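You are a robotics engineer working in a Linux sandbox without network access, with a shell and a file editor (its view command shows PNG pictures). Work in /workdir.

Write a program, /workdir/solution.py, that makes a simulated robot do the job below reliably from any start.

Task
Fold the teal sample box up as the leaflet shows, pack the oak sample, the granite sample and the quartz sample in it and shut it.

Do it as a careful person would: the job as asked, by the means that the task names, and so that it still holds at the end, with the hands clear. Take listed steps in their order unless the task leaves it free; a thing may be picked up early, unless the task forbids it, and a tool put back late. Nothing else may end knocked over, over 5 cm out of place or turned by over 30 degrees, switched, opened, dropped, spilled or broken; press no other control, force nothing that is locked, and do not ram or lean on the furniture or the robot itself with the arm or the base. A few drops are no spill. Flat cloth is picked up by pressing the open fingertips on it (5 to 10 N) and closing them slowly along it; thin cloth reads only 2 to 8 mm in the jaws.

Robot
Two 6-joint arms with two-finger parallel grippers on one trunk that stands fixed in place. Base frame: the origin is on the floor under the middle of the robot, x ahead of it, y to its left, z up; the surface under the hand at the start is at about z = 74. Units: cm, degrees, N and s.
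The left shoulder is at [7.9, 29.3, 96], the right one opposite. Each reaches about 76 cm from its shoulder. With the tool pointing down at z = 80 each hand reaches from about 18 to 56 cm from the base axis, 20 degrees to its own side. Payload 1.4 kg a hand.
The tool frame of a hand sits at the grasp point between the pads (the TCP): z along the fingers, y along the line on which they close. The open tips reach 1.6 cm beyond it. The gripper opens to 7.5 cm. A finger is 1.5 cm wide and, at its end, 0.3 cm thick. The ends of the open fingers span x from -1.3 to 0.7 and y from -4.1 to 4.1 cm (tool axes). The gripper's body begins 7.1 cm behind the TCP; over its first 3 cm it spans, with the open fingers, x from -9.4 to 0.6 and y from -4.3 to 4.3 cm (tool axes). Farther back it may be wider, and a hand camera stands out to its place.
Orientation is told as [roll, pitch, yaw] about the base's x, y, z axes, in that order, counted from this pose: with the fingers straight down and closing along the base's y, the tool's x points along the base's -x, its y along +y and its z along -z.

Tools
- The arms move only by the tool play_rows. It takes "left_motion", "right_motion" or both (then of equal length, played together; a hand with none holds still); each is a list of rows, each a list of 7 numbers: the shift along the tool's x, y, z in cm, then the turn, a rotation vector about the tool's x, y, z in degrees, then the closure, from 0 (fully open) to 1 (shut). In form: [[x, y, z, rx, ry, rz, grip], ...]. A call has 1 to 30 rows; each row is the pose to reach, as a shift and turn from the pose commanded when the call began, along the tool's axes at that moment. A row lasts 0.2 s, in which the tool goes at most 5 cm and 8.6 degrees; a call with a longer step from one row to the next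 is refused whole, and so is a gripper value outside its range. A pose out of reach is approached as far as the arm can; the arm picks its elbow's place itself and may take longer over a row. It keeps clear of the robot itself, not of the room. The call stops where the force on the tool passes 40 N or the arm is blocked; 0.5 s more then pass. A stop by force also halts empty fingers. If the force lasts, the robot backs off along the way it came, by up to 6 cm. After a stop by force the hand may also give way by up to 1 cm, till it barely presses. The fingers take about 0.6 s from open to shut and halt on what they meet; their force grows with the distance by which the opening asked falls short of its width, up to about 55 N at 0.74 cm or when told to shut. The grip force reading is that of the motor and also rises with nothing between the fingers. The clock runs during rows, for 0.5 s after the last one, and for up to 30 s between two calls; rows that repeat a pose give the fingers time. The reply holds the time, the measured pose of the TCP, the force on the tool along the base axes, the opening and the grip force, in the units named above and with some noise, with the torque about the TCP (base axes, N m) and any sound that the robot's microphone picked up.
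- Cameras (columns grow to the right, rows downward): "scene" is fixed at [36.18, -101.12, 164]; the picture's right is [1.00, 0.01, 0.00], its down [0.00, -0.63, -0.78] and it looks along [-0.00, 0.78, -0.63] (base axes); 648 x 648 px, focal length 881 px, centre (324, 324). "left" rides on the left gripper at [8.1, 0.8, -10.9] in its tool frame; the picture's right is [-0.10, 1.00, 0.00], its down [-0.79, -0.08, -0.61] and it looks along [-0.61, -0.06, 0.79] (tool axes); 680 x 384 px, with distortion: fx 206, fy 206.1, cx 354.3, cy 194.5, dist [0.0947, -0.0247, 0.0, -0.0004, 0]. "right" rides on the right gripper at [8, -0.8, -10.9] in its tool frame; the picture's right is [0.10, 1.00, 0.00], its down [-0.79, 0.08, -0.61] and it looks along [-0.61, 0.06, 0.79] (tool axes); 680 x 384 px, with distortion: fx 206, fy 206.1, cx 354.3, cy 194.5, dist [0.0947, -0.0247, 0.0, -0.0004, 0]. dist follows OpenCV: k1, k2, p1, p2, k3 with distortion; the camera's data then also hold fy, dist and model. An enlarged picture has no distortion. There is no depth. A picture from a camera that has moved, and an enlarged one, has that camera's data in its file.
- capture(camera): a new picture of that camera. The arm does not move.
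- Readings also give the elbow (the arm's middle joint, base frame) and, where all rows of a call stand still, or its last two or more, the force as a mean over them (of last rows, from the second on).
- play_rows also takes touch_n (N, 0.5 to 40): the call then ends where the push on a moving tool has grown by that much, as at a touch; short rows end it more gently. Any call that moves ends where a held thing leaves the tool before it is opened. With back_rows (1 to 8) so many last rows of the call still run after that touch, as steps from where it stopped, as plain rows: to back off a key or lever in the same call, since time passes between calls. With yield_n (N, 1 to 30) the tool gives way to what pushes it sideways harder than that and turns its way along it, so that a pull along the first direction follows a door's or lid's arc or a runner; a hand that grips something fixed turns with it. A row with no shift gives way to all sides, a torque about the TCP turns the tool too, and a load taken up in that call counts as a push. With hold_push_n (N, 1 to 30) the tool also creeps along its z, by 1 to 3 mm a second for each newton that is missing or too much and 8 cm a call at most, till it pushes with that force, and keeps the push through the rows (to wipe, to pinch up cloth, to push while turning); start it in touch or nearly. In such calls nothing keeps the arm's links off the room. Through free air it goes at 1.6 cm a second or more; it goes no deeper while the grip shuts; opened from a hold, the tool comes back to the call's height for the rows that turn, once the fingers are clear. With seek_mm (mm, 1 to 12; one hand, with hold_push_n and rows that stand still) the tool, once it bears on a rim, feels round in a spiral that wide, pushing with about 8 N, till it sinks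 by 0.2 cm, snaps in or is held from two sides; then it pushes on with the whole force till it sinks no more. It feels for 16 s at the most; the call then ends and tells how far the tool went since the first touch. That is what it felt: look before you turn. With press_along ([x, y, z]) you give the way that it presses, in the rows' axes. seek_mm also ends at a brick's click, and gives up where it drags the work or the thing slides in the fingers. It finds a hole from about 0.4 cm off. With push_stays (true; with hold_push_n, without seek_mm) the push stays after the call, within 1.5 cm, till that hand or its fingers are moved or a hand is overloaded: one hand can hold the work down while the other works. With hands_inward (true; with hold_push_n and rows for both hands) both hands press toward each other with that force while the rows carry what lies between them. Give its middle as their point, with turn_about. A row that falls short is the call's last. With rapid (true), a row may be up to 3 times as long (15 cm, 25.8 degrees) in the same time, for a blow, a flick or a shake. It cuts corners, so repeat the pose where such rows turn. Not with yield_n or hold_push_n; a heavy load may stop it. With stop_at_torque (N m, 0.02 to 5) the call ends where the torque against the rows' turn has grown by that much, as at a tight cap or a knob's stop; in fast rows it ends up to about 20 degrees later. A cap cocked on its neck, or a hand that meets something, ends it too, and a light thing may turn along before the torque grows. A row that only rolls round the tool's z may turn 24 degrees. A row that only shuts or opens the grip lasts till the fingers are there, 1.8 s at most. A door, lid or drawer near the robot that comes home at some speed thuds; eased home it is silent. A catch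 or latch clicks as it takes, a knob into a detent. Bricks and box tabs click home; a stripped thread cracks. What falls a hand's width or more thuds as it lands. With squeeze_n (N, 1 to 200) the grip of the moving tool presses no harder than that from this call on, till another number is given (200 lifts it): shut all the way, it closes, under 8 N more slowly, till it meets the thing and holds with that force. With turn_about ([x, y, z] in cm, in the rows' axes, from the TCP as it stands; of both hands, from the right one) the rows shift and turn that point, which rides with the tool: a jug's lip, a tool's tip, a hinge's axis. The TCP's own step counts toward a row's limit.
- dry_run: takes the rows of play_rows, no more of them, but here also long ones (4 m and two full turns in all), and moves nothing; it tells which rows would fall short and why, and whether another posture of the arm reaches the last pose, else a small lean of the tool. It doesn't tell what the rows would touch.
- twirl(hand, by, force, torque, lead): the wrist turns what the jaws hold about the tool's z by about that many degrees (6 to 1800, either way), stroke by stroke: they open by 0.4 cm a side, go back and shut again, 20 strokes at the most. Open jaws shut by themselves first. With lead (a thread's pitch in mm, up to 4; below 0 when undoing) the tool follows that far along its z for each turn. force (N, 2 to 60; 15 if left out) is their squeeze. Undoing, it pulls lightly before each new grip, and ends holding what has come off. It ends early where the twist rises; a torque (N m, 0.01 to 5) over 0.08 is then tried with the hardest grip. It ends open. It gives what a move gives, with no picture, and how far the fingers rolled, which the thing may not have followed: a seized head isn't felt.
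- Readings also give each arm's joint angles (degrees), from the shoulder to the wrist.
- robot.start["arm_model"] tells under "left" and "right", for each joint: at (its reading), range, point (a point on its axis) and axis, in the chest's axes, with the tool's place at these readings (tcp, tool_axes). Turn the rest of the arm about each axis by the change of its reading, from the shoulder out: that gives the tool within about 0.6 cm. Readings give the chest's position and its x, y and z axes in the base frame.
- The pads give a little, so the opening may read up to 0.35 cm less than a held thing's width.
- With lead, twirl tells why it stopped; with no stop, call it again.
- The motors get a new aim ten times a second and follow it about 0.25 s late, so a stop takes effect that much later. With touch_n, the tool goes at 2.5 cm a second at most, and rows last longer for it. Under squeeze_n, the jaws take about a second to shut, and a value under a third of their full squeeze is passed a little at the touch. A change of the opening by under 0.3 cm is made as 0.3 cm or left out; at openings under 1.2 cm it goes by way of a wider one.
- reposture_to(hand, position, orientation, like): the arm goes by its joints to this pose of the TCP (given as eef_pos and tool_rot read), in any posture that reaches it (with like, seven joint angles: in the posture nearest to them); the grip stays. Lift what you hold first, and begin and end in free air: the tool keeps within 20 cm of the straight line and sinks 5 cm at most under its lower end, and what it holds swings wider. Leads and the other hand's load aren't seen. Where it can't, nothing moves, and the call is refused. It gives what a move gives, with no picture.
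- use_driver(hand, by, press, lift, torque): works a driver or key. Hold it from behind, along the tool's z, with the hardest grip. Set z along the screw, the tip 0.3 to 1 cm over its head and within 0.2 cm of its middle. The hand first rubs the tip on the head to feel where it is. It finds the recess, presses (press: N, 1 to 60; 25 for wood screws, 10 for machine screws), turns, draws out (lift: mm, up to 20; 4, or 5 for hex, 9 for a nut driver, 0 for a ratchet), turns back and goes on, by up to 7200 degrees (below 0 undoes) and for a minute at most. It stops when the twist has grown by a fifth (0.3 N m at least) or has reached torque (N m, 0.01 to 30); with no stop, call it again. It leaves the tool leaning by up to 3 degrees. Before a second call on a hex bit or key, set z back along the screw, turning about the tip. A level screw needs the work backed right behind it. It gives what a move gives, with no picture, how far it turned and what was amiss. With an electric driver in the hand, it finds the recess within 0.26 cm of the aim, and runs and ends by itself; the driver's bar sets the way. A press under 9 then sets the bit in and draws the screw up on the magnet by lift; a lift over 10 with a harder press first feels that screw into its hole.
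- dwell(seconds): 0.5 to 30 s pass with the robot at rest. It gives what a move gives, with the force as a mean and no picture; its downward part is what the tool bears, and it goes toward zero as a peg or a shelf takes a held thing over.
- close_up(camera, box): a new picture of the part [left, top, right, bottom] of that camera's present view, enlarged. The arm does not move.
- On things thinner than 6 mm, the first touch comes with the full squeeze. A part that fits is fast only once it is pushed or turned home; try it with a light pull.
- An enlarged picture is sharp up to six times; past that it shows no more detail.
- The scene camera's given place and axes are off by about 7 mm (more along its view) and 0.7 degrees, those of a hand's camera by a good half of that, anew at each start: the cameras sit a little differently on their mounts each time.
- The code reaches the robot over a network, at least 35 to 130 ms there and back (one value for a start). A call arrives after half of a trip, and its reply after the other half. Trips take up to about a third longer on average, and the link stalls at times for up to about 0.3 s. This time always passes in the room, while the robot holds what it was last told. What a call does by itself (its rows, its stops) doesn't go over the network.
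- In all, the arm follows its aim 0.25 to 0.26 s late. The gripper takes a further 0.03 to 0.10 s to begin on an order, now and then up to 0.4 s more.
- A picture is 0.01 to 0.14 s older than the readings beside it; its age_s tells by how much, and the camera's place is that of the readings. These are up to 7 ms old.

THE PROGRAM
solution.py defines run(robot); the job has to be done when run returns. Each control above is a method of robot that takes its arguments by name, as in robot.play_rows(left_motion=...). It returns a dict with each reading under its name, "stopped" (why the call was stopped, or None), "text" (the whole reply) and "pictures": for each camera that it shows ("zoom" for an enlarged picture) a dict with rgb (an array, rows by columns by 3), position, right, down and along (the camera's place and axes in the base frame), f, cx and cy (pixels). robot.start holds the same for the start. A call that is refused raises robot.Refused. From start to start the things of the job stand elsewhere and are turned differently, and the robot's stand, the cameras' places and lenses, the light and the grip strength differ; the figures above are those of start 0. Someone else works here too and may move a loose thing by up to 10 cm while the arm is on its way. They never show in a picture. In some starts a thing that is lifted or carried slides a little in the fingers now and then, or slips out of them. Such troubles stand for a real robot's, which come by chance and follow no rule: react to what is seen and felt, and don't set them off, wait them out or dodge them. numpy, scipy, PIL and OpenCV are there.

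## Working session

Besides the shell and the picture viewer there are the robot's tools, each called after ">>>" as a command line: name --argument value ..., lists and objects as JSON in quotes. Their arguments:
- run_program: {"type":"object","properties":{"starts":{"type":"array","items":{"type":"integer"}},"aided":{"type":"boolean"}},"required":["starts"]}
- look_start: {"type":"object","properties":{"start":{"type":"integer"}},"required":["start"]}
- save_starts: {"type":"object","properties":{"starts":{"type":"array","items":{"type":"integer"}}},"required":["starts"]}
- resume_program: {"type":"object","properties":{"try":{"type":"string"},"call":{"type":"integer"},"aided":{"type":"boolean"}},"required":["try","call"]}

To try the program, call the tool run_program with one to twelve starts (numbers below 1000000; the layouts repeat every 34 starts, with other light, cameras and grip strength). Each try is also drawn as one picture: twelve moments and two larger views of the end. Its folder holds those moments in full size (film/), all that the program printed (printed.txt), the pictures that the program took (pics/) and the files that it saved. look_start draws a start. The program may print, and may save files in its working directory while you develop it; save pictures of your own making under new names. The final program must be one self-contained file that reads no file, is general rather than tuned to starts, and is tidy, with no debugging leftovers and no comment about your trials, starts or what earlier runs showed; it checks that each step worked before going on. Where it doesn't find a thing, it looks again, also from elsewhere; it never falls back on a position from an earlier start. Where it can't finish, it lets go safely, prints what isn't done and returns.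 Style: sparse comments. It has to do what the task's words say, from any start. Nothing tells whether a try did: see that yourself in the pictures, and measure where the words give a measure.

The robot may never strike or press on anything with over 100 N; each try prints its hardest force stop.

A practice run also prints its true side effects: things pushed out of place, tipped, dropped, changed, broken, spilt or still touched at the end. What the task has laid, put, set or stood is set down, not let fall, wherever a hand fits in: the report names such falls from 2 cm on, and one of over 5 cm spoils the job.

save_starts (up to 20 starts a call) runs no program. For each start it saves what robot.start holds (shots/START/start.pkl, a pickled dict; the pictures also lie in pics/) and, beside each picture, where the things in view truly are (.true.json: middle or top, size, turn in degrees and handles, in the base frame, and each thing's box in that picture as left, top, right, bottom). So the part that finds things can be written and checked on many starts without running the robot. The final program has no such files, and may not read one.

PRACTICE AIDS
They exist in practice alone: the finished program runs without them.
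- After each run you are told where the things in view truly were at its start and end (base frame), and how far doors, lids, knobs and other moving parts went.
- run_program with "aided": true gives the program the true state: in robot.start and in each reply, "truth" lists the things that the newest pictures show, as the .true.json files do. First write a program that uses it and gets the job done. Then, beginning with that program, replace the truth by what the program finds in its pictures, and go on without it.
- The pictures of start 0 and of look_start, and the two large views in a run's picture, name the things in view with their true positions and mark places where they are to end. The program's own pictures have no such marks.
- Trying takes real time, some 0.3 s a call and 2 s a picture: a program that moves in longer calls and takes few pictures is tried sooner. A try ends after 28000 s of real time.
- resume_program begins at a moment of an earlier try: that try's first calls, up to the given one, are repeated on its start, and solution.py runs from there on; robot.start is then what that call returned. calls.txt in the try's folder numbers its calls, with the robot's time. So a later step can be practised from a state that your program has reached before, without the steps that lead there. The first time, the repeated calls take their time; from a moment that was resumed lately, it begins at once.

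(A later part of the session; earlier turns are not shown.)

View /workdir/scratch/m.png

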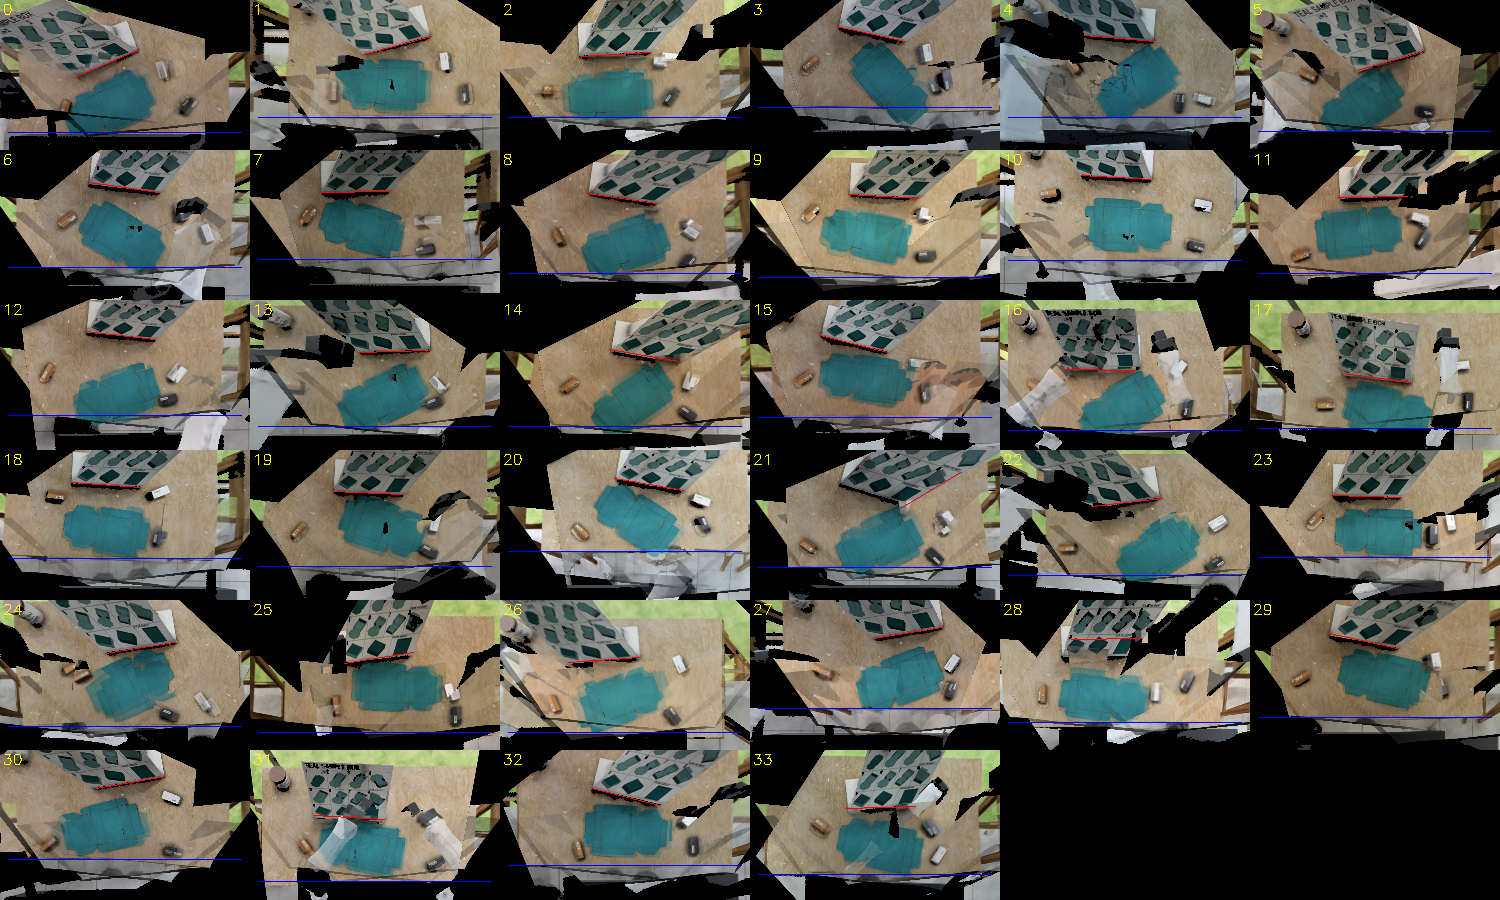

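```bash
cd /workdir; ls; wc -l *.py old/*.py tools/*
```

```text
__pycache__
ak.py
arms.py
box.py
core.py
dev.py
job.py
kin.py
lib.py
log.pkl
mock.py
moves.py
old
packing.py
pics
probes.pkl
rig.py
room.py
runs
scratch
shots
sight.py
solution.py
start0
survey.py
tools
    56 ak.py
   168 arms.py
   124 box.py
   219 core.py
    38 dev.py
   129 job.py
    32 kin.py
     5 lib.py
    52 mock.py
   230 moves.py
    17 packing.py
    42 rig.py
   107 room.py
   188 sight.py
     9 solution.py
   153 survey.py
   231 old/arms.py
   137 old/core.py
   220 old/job.py
   220 old/job_oldapi.py
    68 old/rig.py
   134 old/sight.py
     2 tools/mockall.sh
    11 tools/mont.py
    23 tools/rect.py
    24 tools/rel.py
    33 tools/stations.py
     9 tools/summ.py
    23 tools/worlds.py
  2704 total
```

```bash
cd /workdir; cat core.py box.py
```

```text
import re
from functools import partial

import cv2
import numpy as np
from scipy.ndimage import gaussian_filter1d
from scipy.optimize import minimize
from scipy.spatial.transform import Rotation

X, Y, Z = np.eye(3)
DOWN = np.diag([-1., 1., -1.])
TABLE = 74.0


class Trouble(Exception):
    pass


def dot(a, b):
    return (a * b).sum(-1)


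def norm(a):
    return np.linalg.norm(a, axis=-1)


def apply(R, v):
    return (R @ np.asarray(v, float)[..., None])[..., 0]


def sind(a):
    return np.sin(np.radians(a))


def cosd(a):
    return np.cos(np.radians(a))


def turn(axis, degrees=1):
    w = np.asarray(axis, float) * np.asarray(degrees, float)[..., None]
    return Rotation.from_rotvec(w.reshape(-1, 3), degrees=True).as_matrix().reshape(w.shape + (3,))


def rotvec(R):
    return Rotation.from_matrix(R).as_rotvec(degrees=True)


def heading(degrees):
    return np.stack([cosd(degrees), sind(degrees), 0. * np.asarray(degrees)], -1)


def bearing(v):
    return np.degrees(np.arctan2(v[..., 1], v[..., 0]))


def wrap(degrees):
    return (degrees + 180) % 360 - 180


def grid(*ranges):
    return np.stack(np.meshgrid(*ranges, indexing='ij'), -1).reshape(-1, len(ranges)).astype(float)


# ---- The arms

LINKS = 2.0, 26.4, 25.22, 7.35
WRIST = np.array([-4.4, 0, -16.63])
Q_MIN = np.array([-140, -88, 0, -74, -88, -118])
Q_MAX = np.array([140, 118, 161, 101.5, 88, 118])
STIFFNESS = np.radians([8000, 8000, 8000, 1000, 1000, 1000.])
TIP = np.array([0, 0, 1.6])


def row_of_balls(a, b, count, radius):
    return np.c_[np.linspace(a, b, count), np.full(count, radius)]


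FINGER = np.vstack([row_of_balls([.05, .15, 1.1], [-.1, 1, -5], 5, .55), row_of_balls([-1.2, .25, .25], [-3.4, .5, -2.1], 3, .5),
                    row_of_balls([-4.8, .7, -3.3], [-8.5, 1, -5.3], 3, .55)])
BODY = np.vstack([row_of_balls([-1.2, s, -8.6], [-7.6, s, -8.6], 3, .7) for s in (3.26, -3.26)]
                 + [row_of_balls([-4.4, 0, -10], [-4.4, 0, -17], 3, .8), row_of_balls([10.4, 0, -8.6], [1, 0, -12.5], 4, .75)])
RADII = np.r_[FINGER[:, 3], FINGER[:, 3], BODY[:, 3], 3.7, 3.8, 5, [3.3] * 6]
ALL = np.ones(len(RADII), bool)
BULK = ~np.isin(np.arange(len(RADII)), [i + first for i in (0, 1, 2, 5) for first in (0, len(FINGER))])
OUTLINE = np.array([[x, side * (.22 + .2 * h), -h] for h in np.arange(0, 4.4, .25) for x in (.65, -.6 - .93 * h) for side in (1, -1)])


class Linkage:
    def __init__(self, shoulder):
        self.shoulder = np.array(shoulder, float)

    def inverse(self, p, R):
        """Joint angles for tool poses; a negative elbow angle means out of reach."""
        off, upper, fore, short = LINKS
        w = p + R @ WRIST - self.shoulder
        a = bearing(w)
        out, side, z = heading(a), heading(a + 90), R[..., 2]
        t = np.arctan2(dot(z, out), z[..., 2]) % (2 * np.pi)
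        axis = np.cross(out * np.sin(t)[..., None] + Z * np.cos(t)[..., None], side)
        r, h = dot(w, out) - short * np.sin(t) - off, w[..., 2] - short * np.cos(t)
        c = (r * r + h * h - upper ** 2 - fore ** 2) / (2 * upper * fore)
        b = np.arccos(np.clip(c, -1, 1))
        s = np.arctan2(r, h) - np.arctan2(fore * np.sin(b), upper + fore * np.cos(b))
        return np.degrees(np.stack([np.radians(a), s, b - np.maximum(c - 1, 0), t - s - b, -np.arcsin(np.clip(dot(z, side), -1, 1)),
                                    np.arctan2(dot(R[..., 1], axis), -dot(R[..., 0], axis))], -1))

    def chain(self, q):
        """Tool position and rotation, and the joints' points and axes."""
        off, upper, fore, short = LINKS
        out, side = heading(q[..., 0]), heading(q[..., 0] + 90)
        pitch = np.cumsum(q[..., 1:4], -1)[..., None]
        d = out[..., None, :] * sind(pitch) + Z * cosd(pitch)
        root = self.shoulder + off * out
        elbow = root + upper * d[..., 0, :]
        bend = elbow + fore * d[..., 1, :]
        wrist = bend + short * d[..., 2, :]
        axis = np.cross(d[..., 2, :], side)
        z = d[..., 2, :] * cosd(q[..., 4:5]) - side * sind(q[..., 4:5])
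        w, c, s = np.cross(z, axis), cosd(q[..., 5:]), sind(q[..., 5:])
        R = np.stack([-axis * c - w * s, axis * s - w * c, z], -1)
        points = np.stack([self.shoulder + 0 * out, root, elbow, bend, wrist, wrist], -2)
        return wrist - R @ WRIST, R, points, np.stack([Z + 0 * out, side, side, side, -axis, z], -2)

    def forward(self, q):
        return self.chain(q)[:2]

    def reach(self, point, R, on_tool=TIP):
        return self.inverse(point - apply(R, on_tool), R)

    def loaded(self, q, point, force):
        """The command that makes the soft arm exert a force at a point while it stands at q."""
        _, _, points, axes = self.chain(q)
        torque = np.cross(np.asarray(point)[..., None, :] - points, np.asarray(force, float)[..., None, :])
        return q + dot(torque, axes) / STIFFNESS

    def balls(self, q, grip):
        p, R, points, axes = self.chain(q)
        finger = FINGER[:, :3] + 3.75 * (1 - grip) * Y
        on_tool = np.vstack([finger, finger * [1, -1, 1], BODY[:, :3]])
        elbow, bend, wrist = (points[..., i, :] for i in (2, 3, 4))
        arm = [wrist - 6.37 * axes[..., 4, :], wrist - 1.69 * axes[..., 4, :], bend]
        arm += [elbow + (bend - elbow) * s for s in np.linspace(0, .85, 6)]
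        return np.concatenate([p[..., None, :] + on_tool @ np.swapaxes(R, -1, -2), np.stack(arm, -2)], -2)


def camera_pose(picture):
    axes = np.c_[picture['right'], picture['down'], picture['along']]
    return np.array(picture['position'], float), Rotation.from_matrix(axes).as_matrix()


class Arm(Linkage):
    """An arm as it truly stands; `nominal` is the arm that the motors read and are told."""

    def __init__(self, name, start):
        self.name, self.side = name, 1 if name == 'left' else -1
        self.nominal = Linkage([6, 30 * self.side, 96])
        self.errors = np.zeros(15)
        self.read(start)
        (p, R), (at, axes) = self.nominal.forward(self.reading), camera_pose(start['pictures'][name])
        self.mount = (at - p) @ R, R.T @ axes
        self.order, self.grip, self.unsure = self.reading, float(np.clip(1 - self.width / 7.5, 0, 1)), False
        self.home = self.nominal.inverse(np.array([31, 30 * self.side, 98.]), DOWN)

    offset = property(lambda self: self.errors[:6])
    shoulder = property(lambda self: self.nominal.shoulder + self.errors[6:9])
    now = property(lambda self: self.reading + self.offset)
    q = property(lambda self: self.order + self.offset)
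    parked = property(lambda self: self.home + self.offset)

    def read(self, reply):
        value = lambda key: reply[f'{self.name}_{key}']
        R = Rotation.from_euler('xyz', value('tool_rot'), degrees=True).as_matrix() @ DOWN
        self.reading = self.nominal.inverse(np.array(value('eef_pos')), R)
        self.force = np.array(reply.get(self.name + '_mean force', value('wrist_force')))
        self.torque, self.width, self.joints = np.array(value('ft_torque')), value('gripper_width'), value('joint angles')

    def tip(self, on_tool=TIP, q=None):
        p, R = self.forward(self.now if q is None else q)
        return p + apply(R, on_tool)

    def lens(self):
        """The camera's pose on the tool."""
        return self.mount[0] + self.errors[9:12], turn(self.errors[12:]) @ self.mount[1]

    def told(self, q, grip):
        return self.nominal.balls(q - self.offset, grip)

    def slack(self, q):
        room = np.minimum(q - self.offset - Q_MIN, Q_MAX - q + self.offset)
        room[..., 2] = (room[..., 2] - 12) / 2
        return room.min(-1)

    def raised(self, q, height):
        p, R = self.forward(q)
        for back in (0, 2, 4, 7):
            for rise in (height, .7 * height):
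                up = self.inverse(p + Z * rise - back * heading(q[0]), R)
                if self.slack(up) > 0:
                    return up
        return q


def trunk_gap(B):
    return (np.hypot(np.maximum(B[..., 0] - 19.87, 0), np.maximum(np.abs(B[..., 2] - 83.9) - 4.25, 0)) - RADII + .67).min(-1)


def arm_gap(A, B):
    """Least gap between each set of balls in A and all the sets in B."""
    B, radii = B.reshape(-1, 3), np.tile(RADII, B.size // 3 // len(RADII))
    square = dot(A, A)[..., None] + dot(B, B) - 2 * A @ B.T
    return ((np.sqrt(np.maximum(square, 0)) - radii).min(-1) - RADII).min(-1)


def room_gap(B, slabs):
    gap = (B[..., 2] - TABLE - RADII)[..., BULK].min(-1)
    for centre, axes, size, which in slabs:
        d = np.abs((B[..., which, :] - centre[..., None, :]) @ axes) - size
        gap = np.minimum(gap, (norm(np.maximum(d, 0)) + np.minimum(d.max(-1), 0) - RADII[which]).min(-1))
    return gap
from core import *

# ---- The box: u runs to its right, v toward its lid

CARD = 0.3
# name: parent, middle of the crease and outward heading on the flat blank, length, half the extent along the crease
PANELS = {
    'floor': (None, (0, -8.15), 90, 16.3, 9.65),
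    'left side': ('floor', (-9.65, 0), 180, 4.95, 7.81),
    'right side': ('floor', (9.65, 0), 0, 4.95, 7.81),
    'left front ear': ('left side', (-12.2, -7.81), -90, 6.05, 2.22),
    'right front ear': ('right side', (12.2, -7.81), -90, 6.05, 2.22),
    'left back ear': ('left side', (-12.2, 7.81), 90, 5.65, 2.22),
    'right back ear': ('right side', (12.2, 7.81), 90, 5.65, 2.22),
    'front wall': ('floor', (0, -8.15), -90, 4.92, 9.8),
    'wall top': ('front wall', (0, -13.07), -90, .68, 9.4),
    'inner wall': ('wall top', (0, -13.75), -90, 4.8, 9.3),
    'back wall': ('floor', (0, 8.15), 90, 4.91, 9.65),
    'lid': ('back wall', (0, 13.06), 90, 15.29, 9.21),
    'left wing': ('lid', (-9.21, 21), 180, 4.05, 6.5),
    'right wing': ('lid', (9.21, 21), 0, 4.05, 6.5),
    'flap': ('lid', (0, 28.35), 90, 4.05, 8.4),
}
HINGES = list(PANELS)[1:]
# Convex pieces of the blank's right half
PIECES = [
    ('floor', [(9.65, -8.15), (9.65, 8.15)]),
    ('front wall', [(9.8, -13.07), (9.8, -8.15)]),
    ('wall top', [(9.42, -13.75), (9.42, -13.07)]),
    ('inner wall', [(9.15, -18.55), (9.42, -13.75)]),
    ('back wall', [(9.68, 8.15), (9.68, 13.06)]),
    ('lid', [(9.21, 13.06), (9.21, 28.35)]),
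    ('flap', [(8.68, 28.35), (7.5, 32.4)]),
    ('inner wall', [(3.85, -18.87), (6.85, -18.87), (7.15, -18.55), (3.55, -18.55)]),
    ('right side', [(9.65, -7.81), (14.6, -7.81), (14.6, 7.81), (9.65, 7.81)]),
    ('right front ear', [(10, -13.87), (13.5, -13.87), (14.43, -11.8), (14.43, -7.81), (10, -7.81)]),
    ('right back ear', [(10, 7.81), (14.43, 7.81), (14.43, 11.4), (13.5, 13.45), (10, 13.45)]),
    ('right wing', [(9.21, 13.62), (10.6, 14.2), (11.8, 15.45), (12.7, 16.9), (13.27, 18.1), (13.27, 26.1), (9.21, 27.75)]),
    ('slot', [(3.55, -7.68), (7.15, -7.68), (7.15, -7.32), (3.55, -7.32)]),
]


def lineage(name):
    return [] if name == 'floor' else [name] + lineage(PANELS[name][0])


class Piece:
    """A prism of card, with points along its cut edges."""

    def __init__(self, name, corners):
        self.teal = name != 'slot'
        self.name, half = name if self.teal else 'floor', CARD / 2 + .01 * (not self.teal)
        a = self.corners = np.c_[corners, np.zeros(len(corners))]
        b = np.roll(a, -1, 0)
        along = (b - a) / norm(b - a)[:, None]
        self.sides, self.middles = np.cross(along, Z), (a + b) / 2
        self.normals, self.offsets = np.vstack([Z, -Z, self.sides]), np.r_[half, half, dot(self.sides, a)]
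        counts = np.ceil(norm(b - a) / .6).astype(int)
        rim = np.concatenate([p + np.outer(np.arange(.5, n) / n, q - p) for p, q, n in zip(a, b, counts)])
        self.rim, self.along = np.r_[rim + half * Z, rim - half * Z], np.tile(np.repeat(along, counts, 0), (2, 1))

    def join(self, pieces):
        def covered(points):
            return self.teal & np.any([(points @ p.normals.T < p.offsets).all(-1) for p in pieces if p.teal], 0)
        cut = ~covered(self.rim * [1, 1, 0] + .05 * np.cross(self.along, Z))
        self.rim, self.along = self.rim[cut], self.along[cut]
        self.colours = np.r_[self.teal, self.teal, covered(self.middles + .05 * self.sides)]


def cut_blank():
    pieces = []
    for name, corners in PIECES:
        twin = [(-u, v) for u, v in corners[::-1]]
        if len(corners) == 2:
            pieces.append(Piece(name, corners + twin))
        else:
            pieces += [Piece(name, corners), Piece(name.replace('right', 'left'), twin)]
    for piece in pieces:
        piece.join(pieces)
    return pieces


BLANK = cut_blank()


class Box:
    def __init__(self, pose, angle=()):
        self.pose, self.angle = np.array(pose, float), {**dict.fromkeys(HINGES, 0.), **dict(angle)}

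    def folded(self, angle):
        return Box(self.pose, {**self.angle, **angle})

    def frame(self, name):
        """Rotation and shift that carry a panel from the flat blank to the room."""
        parent, middle, out = PANELS[name][:3]
        if parent is None:
            return turn(Z, self.pose[2]), np.array([*self.pose[:2], TABLE + CARD / 2])
        R, t = self.frame(parent)
        fold, middle = turn(heading(out - 90), self.angle[name]), np.array([*middle, 0])
        return R @ fold, t + apply(R, middle - fold @ middle)

    def point(self, name, u, v, w=0):
        R, t = self.frame(name)
        return t + apply(R, np.stack(np.broadcast_arrays(u, v, w), -1))

    def crease(self, name):
        """Middle of a panel's crease, its axis, and the parent's outward direction and inner normal."""
        parent, middle, out = PANELS[name][:3]
        R, t = self.frame(parent)
        return t + R @ [*middle, 0], R @ heading(out - 90), R @ heading(out), R[:, 2]

    def corners(self, names=PANELS):
        return np.concatenate([self.point(p.name, *p.corners.T) for p in BLANK if p.name in names])

    def slabs(self, touched=(), spared=()):
        """The panels that stand up, each with the balls of the arm that must keep off it."""
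        found = []
        for name, (_, middle, out, length, half) in PANELS.items():
            R, t = self.frame(name)
            centre = t + apply(R, [*middle, 0] + heading(out) * length / 2)
            axes, size = R @ turn(Z, out), np.array([length / 2, half, CARD / 2])
            if name not in spared and np.max(centre[..., 2] + np.abs(axes[..., 2, :]) @ size) > TABLE + .6:
                found.append((centre, axes, size, BULK if name in touched else ALL))
        return found
```

```bash
cd /workdir; cat sight.py room.py
```

```text
from box import *

# ---- Seeing the box

APEX = np.array([[.45, -3.98, 1.6], [.45, 3.98, 1.6]])
ARM_SPREAD = np.array([.7, .6, .6, 3, 3, 2, 1.2, 1.2, 1, .35, .35, .35, .45, .45, .45])


class View:
    """A picture without distortion and the true pose of its camera."""

    def __init__(self, picture, arm=None):
        self.rgb, self.f, self.centre = picture['rgb'], picture['f'], np.array([picture['cx'], picture['cy']]) - .5
        self.arm, self.given, self.slip, self.width = arm, camera_pose(picture), np.zeros(6), arm and arm.width
        self.spread = np.repeat([.08, .2] if arm else [1, .8], 3)
        if arm:
            R = self.given[1] @ arm.mount[1].T
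            self.reading = arm.nominal.inverse(self.given[0] - R @ arm.mount[0], R)
        self.place()
        self.smooth = cv2.GaussianBlur(self.rgb.astype(np.float32), (0, 0), .7)
        self.light = self.smooth.sum(-1)
        tint = self.smooth @ np.float32([-2, 1, 1]) / (self.light + 12)
        usual = np.median(self.light[tint > .3]) if (tint > .3).mean() > .01 else np.median(self.light) / 2
        self.teal = np.clip(tint / .4, -.3, 1)
        scale = self.f / (18 if arm else self.at[2] - TABLE + 30)
        dark = cv2.morphologyEx(((self.light < .6 * usual) & (tint < .18)).astype(np.uint8), cv2.MORPH_OPEN, disc(.6 * scale))
        self.hidden = cv2.dilate(dark, disc(.3 * scale + 3)).astype(np.float32)

    def place(self):
        """Sets the camera's pose; returns how it moves with the arm's errors."""
        (self.at, self.R), moves = self.given, None
        if self.arm:
            p, R, points, axes = self.arm.chain(self.reading + self.arm.offset)
            at, turned = self.arm.lens()
            self.at, self.R, none = p + R @ at, R @ turned, np.zeros((3, 3))
            moves = np.block([[np.radians(np.cross(axes, self.at - points)).T, np.eye(3), R, none], [axes.T, none, none, R]])
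        self.at, self.R = self.at + self.slip[:3], turn(self.slip[3:]) @ self.R
        return moves

    def pixels(self, points):
        d = (points - self.at) @ self.R
        depth = np.maximum(d[..., 2], 1e-3)
        return self.centre + self.f * d[..., :2] / depth[..., None], depth

    def rays(self, pixels):
        return np.concatenate([(pixels - self.centre) / self.f, np.ones(pixels.shape[:-1] + (1,))], -1) @ self.R.T


def disc(size):
    return cv2.getStructuringElement(cv2.MORPH_ELLIPSE, (int(size) | 1,) * 2)


def sample(layer, pixels, outside=0):
    return cv2.remap(layer, pixels.astype(np.float32), None, cv2.INTER_LINEAR, borderValue=outside)


def cast(box, origin, rays, pieces=BLANK, behind=None):
    """Depth and tealness of the box along rays."""
    shape, rays = rays.shape[:-1], rays.reshape(-1, 3).astype(np.float32)
    depth, teal = (np.full(len(rays), 1e3), np.zeros(len(rays))) if behind is None else (a.ravel().copy() for a in behind)
    for p in pieces:
        R, t = box.frame(p.name)
        normals = (p.normals @ R.T).astype(np.float32)
        speed = normals @ rays.T + 1e-12
        when = (p.offsets - normals @ (origin - t)).astype(np.float32)[:, None] / speed
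        enter = np.where(speed < 0, when, 0)
        first = enter.max(0)
        hit = np.flatnonzero((first > 0) & (first < np.where(speed > 0, when, 1e3).min(0)) & (first < depth))
        depth[hit], teal[hit] = first[hit], p.colours[enter[:, hit].argmax(0)]
    return depth.reshape(shape), teal.reshape(shape)


def edges(box, view, span):
    """The cut edges in view: points, their panels, normals, how far off the picture shows them, and how surely."""
    frames = [(p, *box.frame(p.name)) for p in BLANK]
    points = np.concatenate([t + p.rim @ R.T for p, R, t in frames])
    along = np.concatenate([p.along @ R.T for p, R, t in frames])
    names = np.concatenate([[p.name] * len(p.rim) for p in BLANK])
    pixels, depth = view.pixels(points)
    seen = (depth > 3) & (sample(view.hidden, pixels[None], 1)[0] == 0)
    seen &= cast(box, view.at, view.rays(pixels))[0] > depth - .15
    points, along, names, depth = points[seen], along[seen], names[seen], depth[seen]
    if not len(points):
        return points, names, points, depth, depth, depth
    across = np.cross(along, points - view.at)
    across /= norm(across)[:, None]
    step = np.maximum(span / 8, .5 * depth / view.f)
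    pixels = view.pixels(points[:, None] + across[:, None] * (np.arange(-14, 15) * step[:, None])[..., None])[0]
    windows = lambda a: np.lib.stride_tricks.sliding_window_view(a, 13, 1)
    model = gaussian_filter1d(cast(box, view.at, view.rays(pixels[:, 5:-5]))[1], 1.2)[:, 3:-3]
    real = windows(gaussian_filter1d(sample(view.teal, pixels), .8))
    hidden, marked = windows(sample(view.hidden, pixels, 1)).max(-1) > .5, np.ptp(model, axis=1) > .35
    model, real = model - model.mean(-1, keepdims=True), real - real.mean(-1, keepdims=True)
    match = dot(real, model[:, None]) / np.sqrt((dot(real, real) + .03) * (dot(model, model) + .01)[:, None])
    rows, best = np.arange(len(points)), np.argmax(match - hidden - .1 * np.linspace(-1, 1, 17) ** 2, 1).clip(1, 15)
    a, b, c = (match[rows, best + i] for i in (-1, 0, 1))
    offset = (best - 8 + np.clip((c - a) / np.maximum(2 * (2 * b - a - c), 1e-3), -1, 1)) * step
    due = marked * ~hidden[:, 8] / (1 + (depth / view.f / .12) ** 2)
    return points, names, across, offset, due * np.clip((b - .55) * 4, 0, 1) * ~hidden[rows, best], due


def fit(box, views, spans, loose, shift=2., fingertips=None):
    """Fits the box to the views, and with fingertips the arms' errors too. Returns each panel's share of edges found."""
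    arms = list(fingertips or ())
    spread = np.r_[shift, shift, 3 * shift, [loose.get(name, 1e-3) for name in HINGES], np.tile(ARM_SPREAD, len(arms)),
                   np.concatenate([view.spread for view in views])]
    first = 3 + len(HINGES)
    slips = first + 15 * len(arms)
    start = np.r_[box.pose, list(box.angle.values()), np.zeros(len(spread) - first)]
    x = np.concatenate([start[:first], *(arm.errors for arm in arms), *(view.slip for view in views)])
    for span in spans:
        J, offsets, weights, dues, owners = [], [], [], [], []
        for i, view in enumerate(views):
            moves = view.place()
            points, names, across, offset, weight, due = edges(box, view, span)
            about = lambda at: np.radians(np.cross(points - at, across))
            rows = np.zeros((len(points), len(x)))
            rows[:, :3] = np.c_[across[:, :2], about(box.frame('floor')[1])[:, 2]]
            for k, name in enumerate(HINGES):
                middle, axis = box.crease(name)[:2]
                rows[:, 3 + k] = about(middle) @ axis * np.isin(names, [n for n in HINGES if name in lineage(n)])
            camera = rows[:, slips + 6 * i:slips + 6 * i + 6] = -np.c_[across, about(view.at)]
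            if view.arm in arms:
                rows[:, first + 15 * arms.index(view.arm):][:, :15] = camera @ moves
            for collection, part in zip((J, offsets, weights, dues, owners), (rows, offset, weight, due, names)):
                collection.append(part)
        J, offsets, weights, dues, owners = map(np.concatenate, (J, offsets, weights, dues, owners))
        H, g = np.diag(spread ** -2.), (start - x) / spread ** 2
        for k, arm in enumerate(arms):
            at, axes = arm.lens()
            for apex, ray in zip(APEX, fingertips[arm]):
                across = np.cross(np.eye(3), axes @ ray) / .03
                rows = np.zeros((3, len(x)))
                rows[:, first + 15 * k + 9:][:, :6] = np.c_[across, np.radians(np.cross(apex - at, across))]
                H, g = H + rows.T @ rows, g + rows.T @ across @ (apex - at)
        step = 0 * x
        for width in (1, .5, .25, .2, .2):
            w = weights / (1 + ((offsets - J @ step) / (width * span)) ** 2) / (span / 2) ** 2
            step = np.linalg.solve(H + J.T @ (J * w[:, None]), g + J.T @ (w * offsets))
        x = x + step
        box.pose, box.angle = x[:3], dict(zip(HINGES, x[3:first]))
        for k, arm in enumerate(arms):
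            arm.errors = x[first + 15 * k:][:15]
        for i, view in enumerate(views):
            view.slip = x[slips + 6 * i:][:6]
            view.place()
    found = weights * (np.abs(offsets - J @ step) < .15)
    shares = {name: (found[owners == name].sum() + .5) / (dues[owners == name].sum() + 1) for name in PANELS}
    return {**shares, 'all': found.sum() / (dues.sum() + 10)}


def scan(box, views, states):
    """Of the given sets of fold angles, takes the one that looks most like the views."""
    moving = [p for p in BLANK if set(lineage(p.name)) & set(states[0])]
    boxes, misfit = [box.folded(state) for state in states], np.zeros(len(states))
    swept = np.concatenate([b.corners([p.name for p in moving]) for b in boxes[::max(len(boxes) // 20, 1)]])
    for view in views:
        pixels, depth = view.pixels(swept)
        step = max(.17 * view.f / np.median(depth), 1)
        low, high = np.maximum(pixels.min(0) - 5, 0), np.minimum(pixels.max(0) + 5, view.rgb.shape[1::-1])
        if (high - low).min() < 8 * step:
            continue
        pixels = np.stack(np.meshgrid(*(np.arange(a, b, step) for a, b in zip(low, high))), -1)
        real = sample(cv2.GaussianBlur(view.teal.clip(0, 1), (0, 0), step), pixels)
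        rays, clear = view.rays(pixels), sample(view.hidden, pixels, 1) == 0
        behind = cast(box, view.at, rays, [p for p in BLANK if p not in moving])
        for i, b in enumerate(boxes):
            misfit[i] += ((cv2.GaussianBlur(cast(b, view.at, rays, moving, behind)[1], (0, 0), 1.1) - real)[clear] ** 2).sum()
    box.angle = boxes[np.argmin(misfit)].angle


def find_fingertips(views):
    """Rays, in the camera's axes, to the tips of the open fingers, which stay dark in all the views."""
    view = views[0]
    light = np.median([v.light / np.median(v.light) for v in views], 0)
    at, axes = view.arm.mount
    rays = []
    for d in (APEX - at) @ axes:
        size = int(1.5 * view.f / d[2])
        x, y = np.maximum(view.centre + view.f * d[:2] / d[2] - size, 0).astype(int)
        part = light[y:y + 2 * size, x:x + 2 * size]
        dark = part < (np.median(part[:size // 3]) + np.percentile(part[-4:], 10)) / 2
        labels = cv2.connectedComponents(dark.astype(np.uint8))[1]
        rows, columns = np.nonzero(labels == np.bincount(labels[-1][dark[-1]]).argmax())
        top = rows < rows.min() + .08 * view.f / d[2]
        ray = np.r_[([x + columns[top].mean(), y + rows.min() - .5] - view.centre) / view.f, 1]
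        rays.append(ray / norm(ray))
    return rays
from sight import *

# ---- Seeing the table and what lies on it

SAMPLES = 'oak', 'granite', 'quartz'
SAMPLE = np.array([5, 2.3, 1])
LEAFLET_LEAN, LEAFLET = 36, np.array([.4, 21, 16.4])
FINGER_HULL = np.array([(x, y, z) for x, z, thick in ((1, 2, .6), (-1, 2, .6), (1, -5.2, 2.8), (-10, -4.5, 2)) for y in (-.3, thick)])


def ramp(value, low, high):
    return np.clip((value - low) / (high - low), 0, 1).astype(np.float32)


def table_colour(views):
    pixels = np.concatenate([view.smooth[::4, ::4].reshape(-1, 3) for view in views]) + 4
    r, g, b = np.log(pixels).T
    return np.median(pixels[(r - b > .12) & (np.abs(g - (r + b) / 2) < .12) & (g > np.percentile(g, 25))], 0)


def materials(view):
    """How much each pixel of a hand's picture looks like each material."""
    if not hasattr(view, 'materials'):
        r, g, b = np.log((view.smooth + 4) / view.arm.table_colour).transpose(2, 0, 1)
        teal = ramp(view.teal, .4, .8)
        plain = ramp(np.abs(g - (r + b) / 2), .25, .15) * (1 - teal)
        oak, grey, bright = ramp(r - b, .18, .35) * plain, ramp(b - r, .12, .24) * plain, ramp(g, -.3, .1)
        clear = np.ones_like(teal)
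        p, R = view.arm.forward(view.reading + view.arm.offset)
        for side in (1, -1):
            outline = view.pixels(p + (FINGER_HULL + Y * view.width / 2) * [1, side, 1] @ R.T)[0]
            cv2.fillConvexPoly(clear, cv2.convexHull(outline.astype(np.int32)), 0)
        view.materials = dict(teal=teal, oak=oak, grey=grey, granite=grey * (1 - bright), quartz=grey * bright,
                              table=plain - oak - grey, clear=clear)
    return view.materials


def evidence(views, material, points, unseen=.3):
    """How much the points look like a material, judged mostly by the steep views."""
    total, weight = .005 * unseen, .005
    for view in views:
        pixels, layers = view.pixels(points)[0], materials(view)
        share = sample(layers['clear'], pixels) * ((view.at[2] - points[..., 2]) / norm(points - view.at)) ** 4
        total, weight = total + share * sample(layers[material], pixels), weight + share
    return total / weight


def placed(points, poses):
    poses = np.asarray(poses, float)
    return points @ np.swapaxes(turn(Z, poses[..., 2]), -1, -2) + (poses * [1, 1, 0])[..., None, :]


def rectangle(half_length, half_width, height, count=7):
    s, t = np.linspace(-1, 1, count), np.linspace(-.6, .6, count // 2)
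    return np.c_[np.r_[grid(s, (-1, 1)), grid((-1, 1), t)] * [half_length, half_width], np.full(2 * len(s) + 2 * len(t), TABLE + height)]


def search(views, pattern, poses, step, turning):
    """The pose in which a pattern of (weight, material, points) fits the views best, and its score."""
    def scores(poses):
        return sum(weight * evidence(views, material, placed(points, poses)).mean(-1) for weight, material, points in pattern)
    found, near = [], grid(*[(-1, -.5, 0, .5, 1)] * 3) * [1, 1, turning]
    for pose in poses[np.argsort(-scores(poses))[:3]]:
        for size in step * .55 ** np.arange(5):
            score = scores(pose + size * near)
            pose = pose + size * near[score >= score.max() - 1e-3].mean(0)
        found.append((score.max(), pose))
    return max(found, key=lambda f: f[0])


def find_sample(views, name, poses, step=2, foot=0):
    top, around = rectangle(4.75, 2.05, foot + 2), rectangle(7, 4.3, foot + 1)
    pattern = [(.6, name, top), (.3, name, rectangle(3, 1, foot + 2, 5)), (.3, 'oak' if name == 'oak' else 'grey', top - 1.8 * Z),
               (-.5, name, rectangle(5.6, 2.9, foot + 2)), (.4, 'table', around), (.4, 'teal', around)]
    return search(views, pattern, poses, step, 10)


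def find_leaflet(views):
    """The middle of its foot and the way it leans."""
    face = lambda up, across: grid(up, across) @ [[sind(LEAFLET_LEAN), 0, cosd(LEAFLET_LEAN)], Y] + TABLE * Z
    foot, ends = np.linspace(-20, 20, 13), (.5, 1.5, 2.5, 4)
    pattern = [(1, 'grey', face([.7], foot)), (-1, 'grey', face([0], foot) - 1.2 * X), (.5, 'grey', face(ends, (-20.3, 20.3))),
               (-.5, 'grey', face(ends, (-22, 22))), (-1, 'table', face((3, 7, 11), foot[1::2]))]
    return search(views, pattern, grid(np.arange(40, 90, 1.5), np.arange(-40, 41, 4), np.arange(-32, 33, 4)), 3, 2)


def find_table_edge(views):
    x = np.arange(16, 46, .5)
    points = grid(x, np.arange(-44, 45, 2), [TABLE]).reshape(len(x), -1, 3)
    votes = (evidence(views, 'table', points, 0) - evidence(views, 'grey', points, 0)).mean(1)
    return x[np.argmin(np.cumsum(votes) - votes)] - .25


def find_places(views):
    """Poses in which a sample would lie well on the table."""
    places = grid(np.arange(24, 62, 3), np.arange(-63, 64, 3), (0, 90))
    around = placed(rectangle(7, 4.5, 0), places)
    return places[(evidence(views, 'table', around, 0) + evidence(views, 'teal', around, 0)).mean(-1) > .85]


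def spread_over(box, spots=grid(np.arange(-13, 14, 3.25), np.arange(-17, 32, 3), [0]), rims=True):
    inner = [box.point(p.name, *spots[(spots @ p.normals.T < p.offsets).all(1)].T) for p in BLANK if p.teal]
    return np.concatenate(inner + [box.point(p.name, *p.rim[::4].T) for p in BLANK if rims])


def find_box(views, box, poses):
    return search(views, [(1, 'teal', spread_over(Box([0, 0, 0], box.angle), rims=False))], poses, 3, 4)
```

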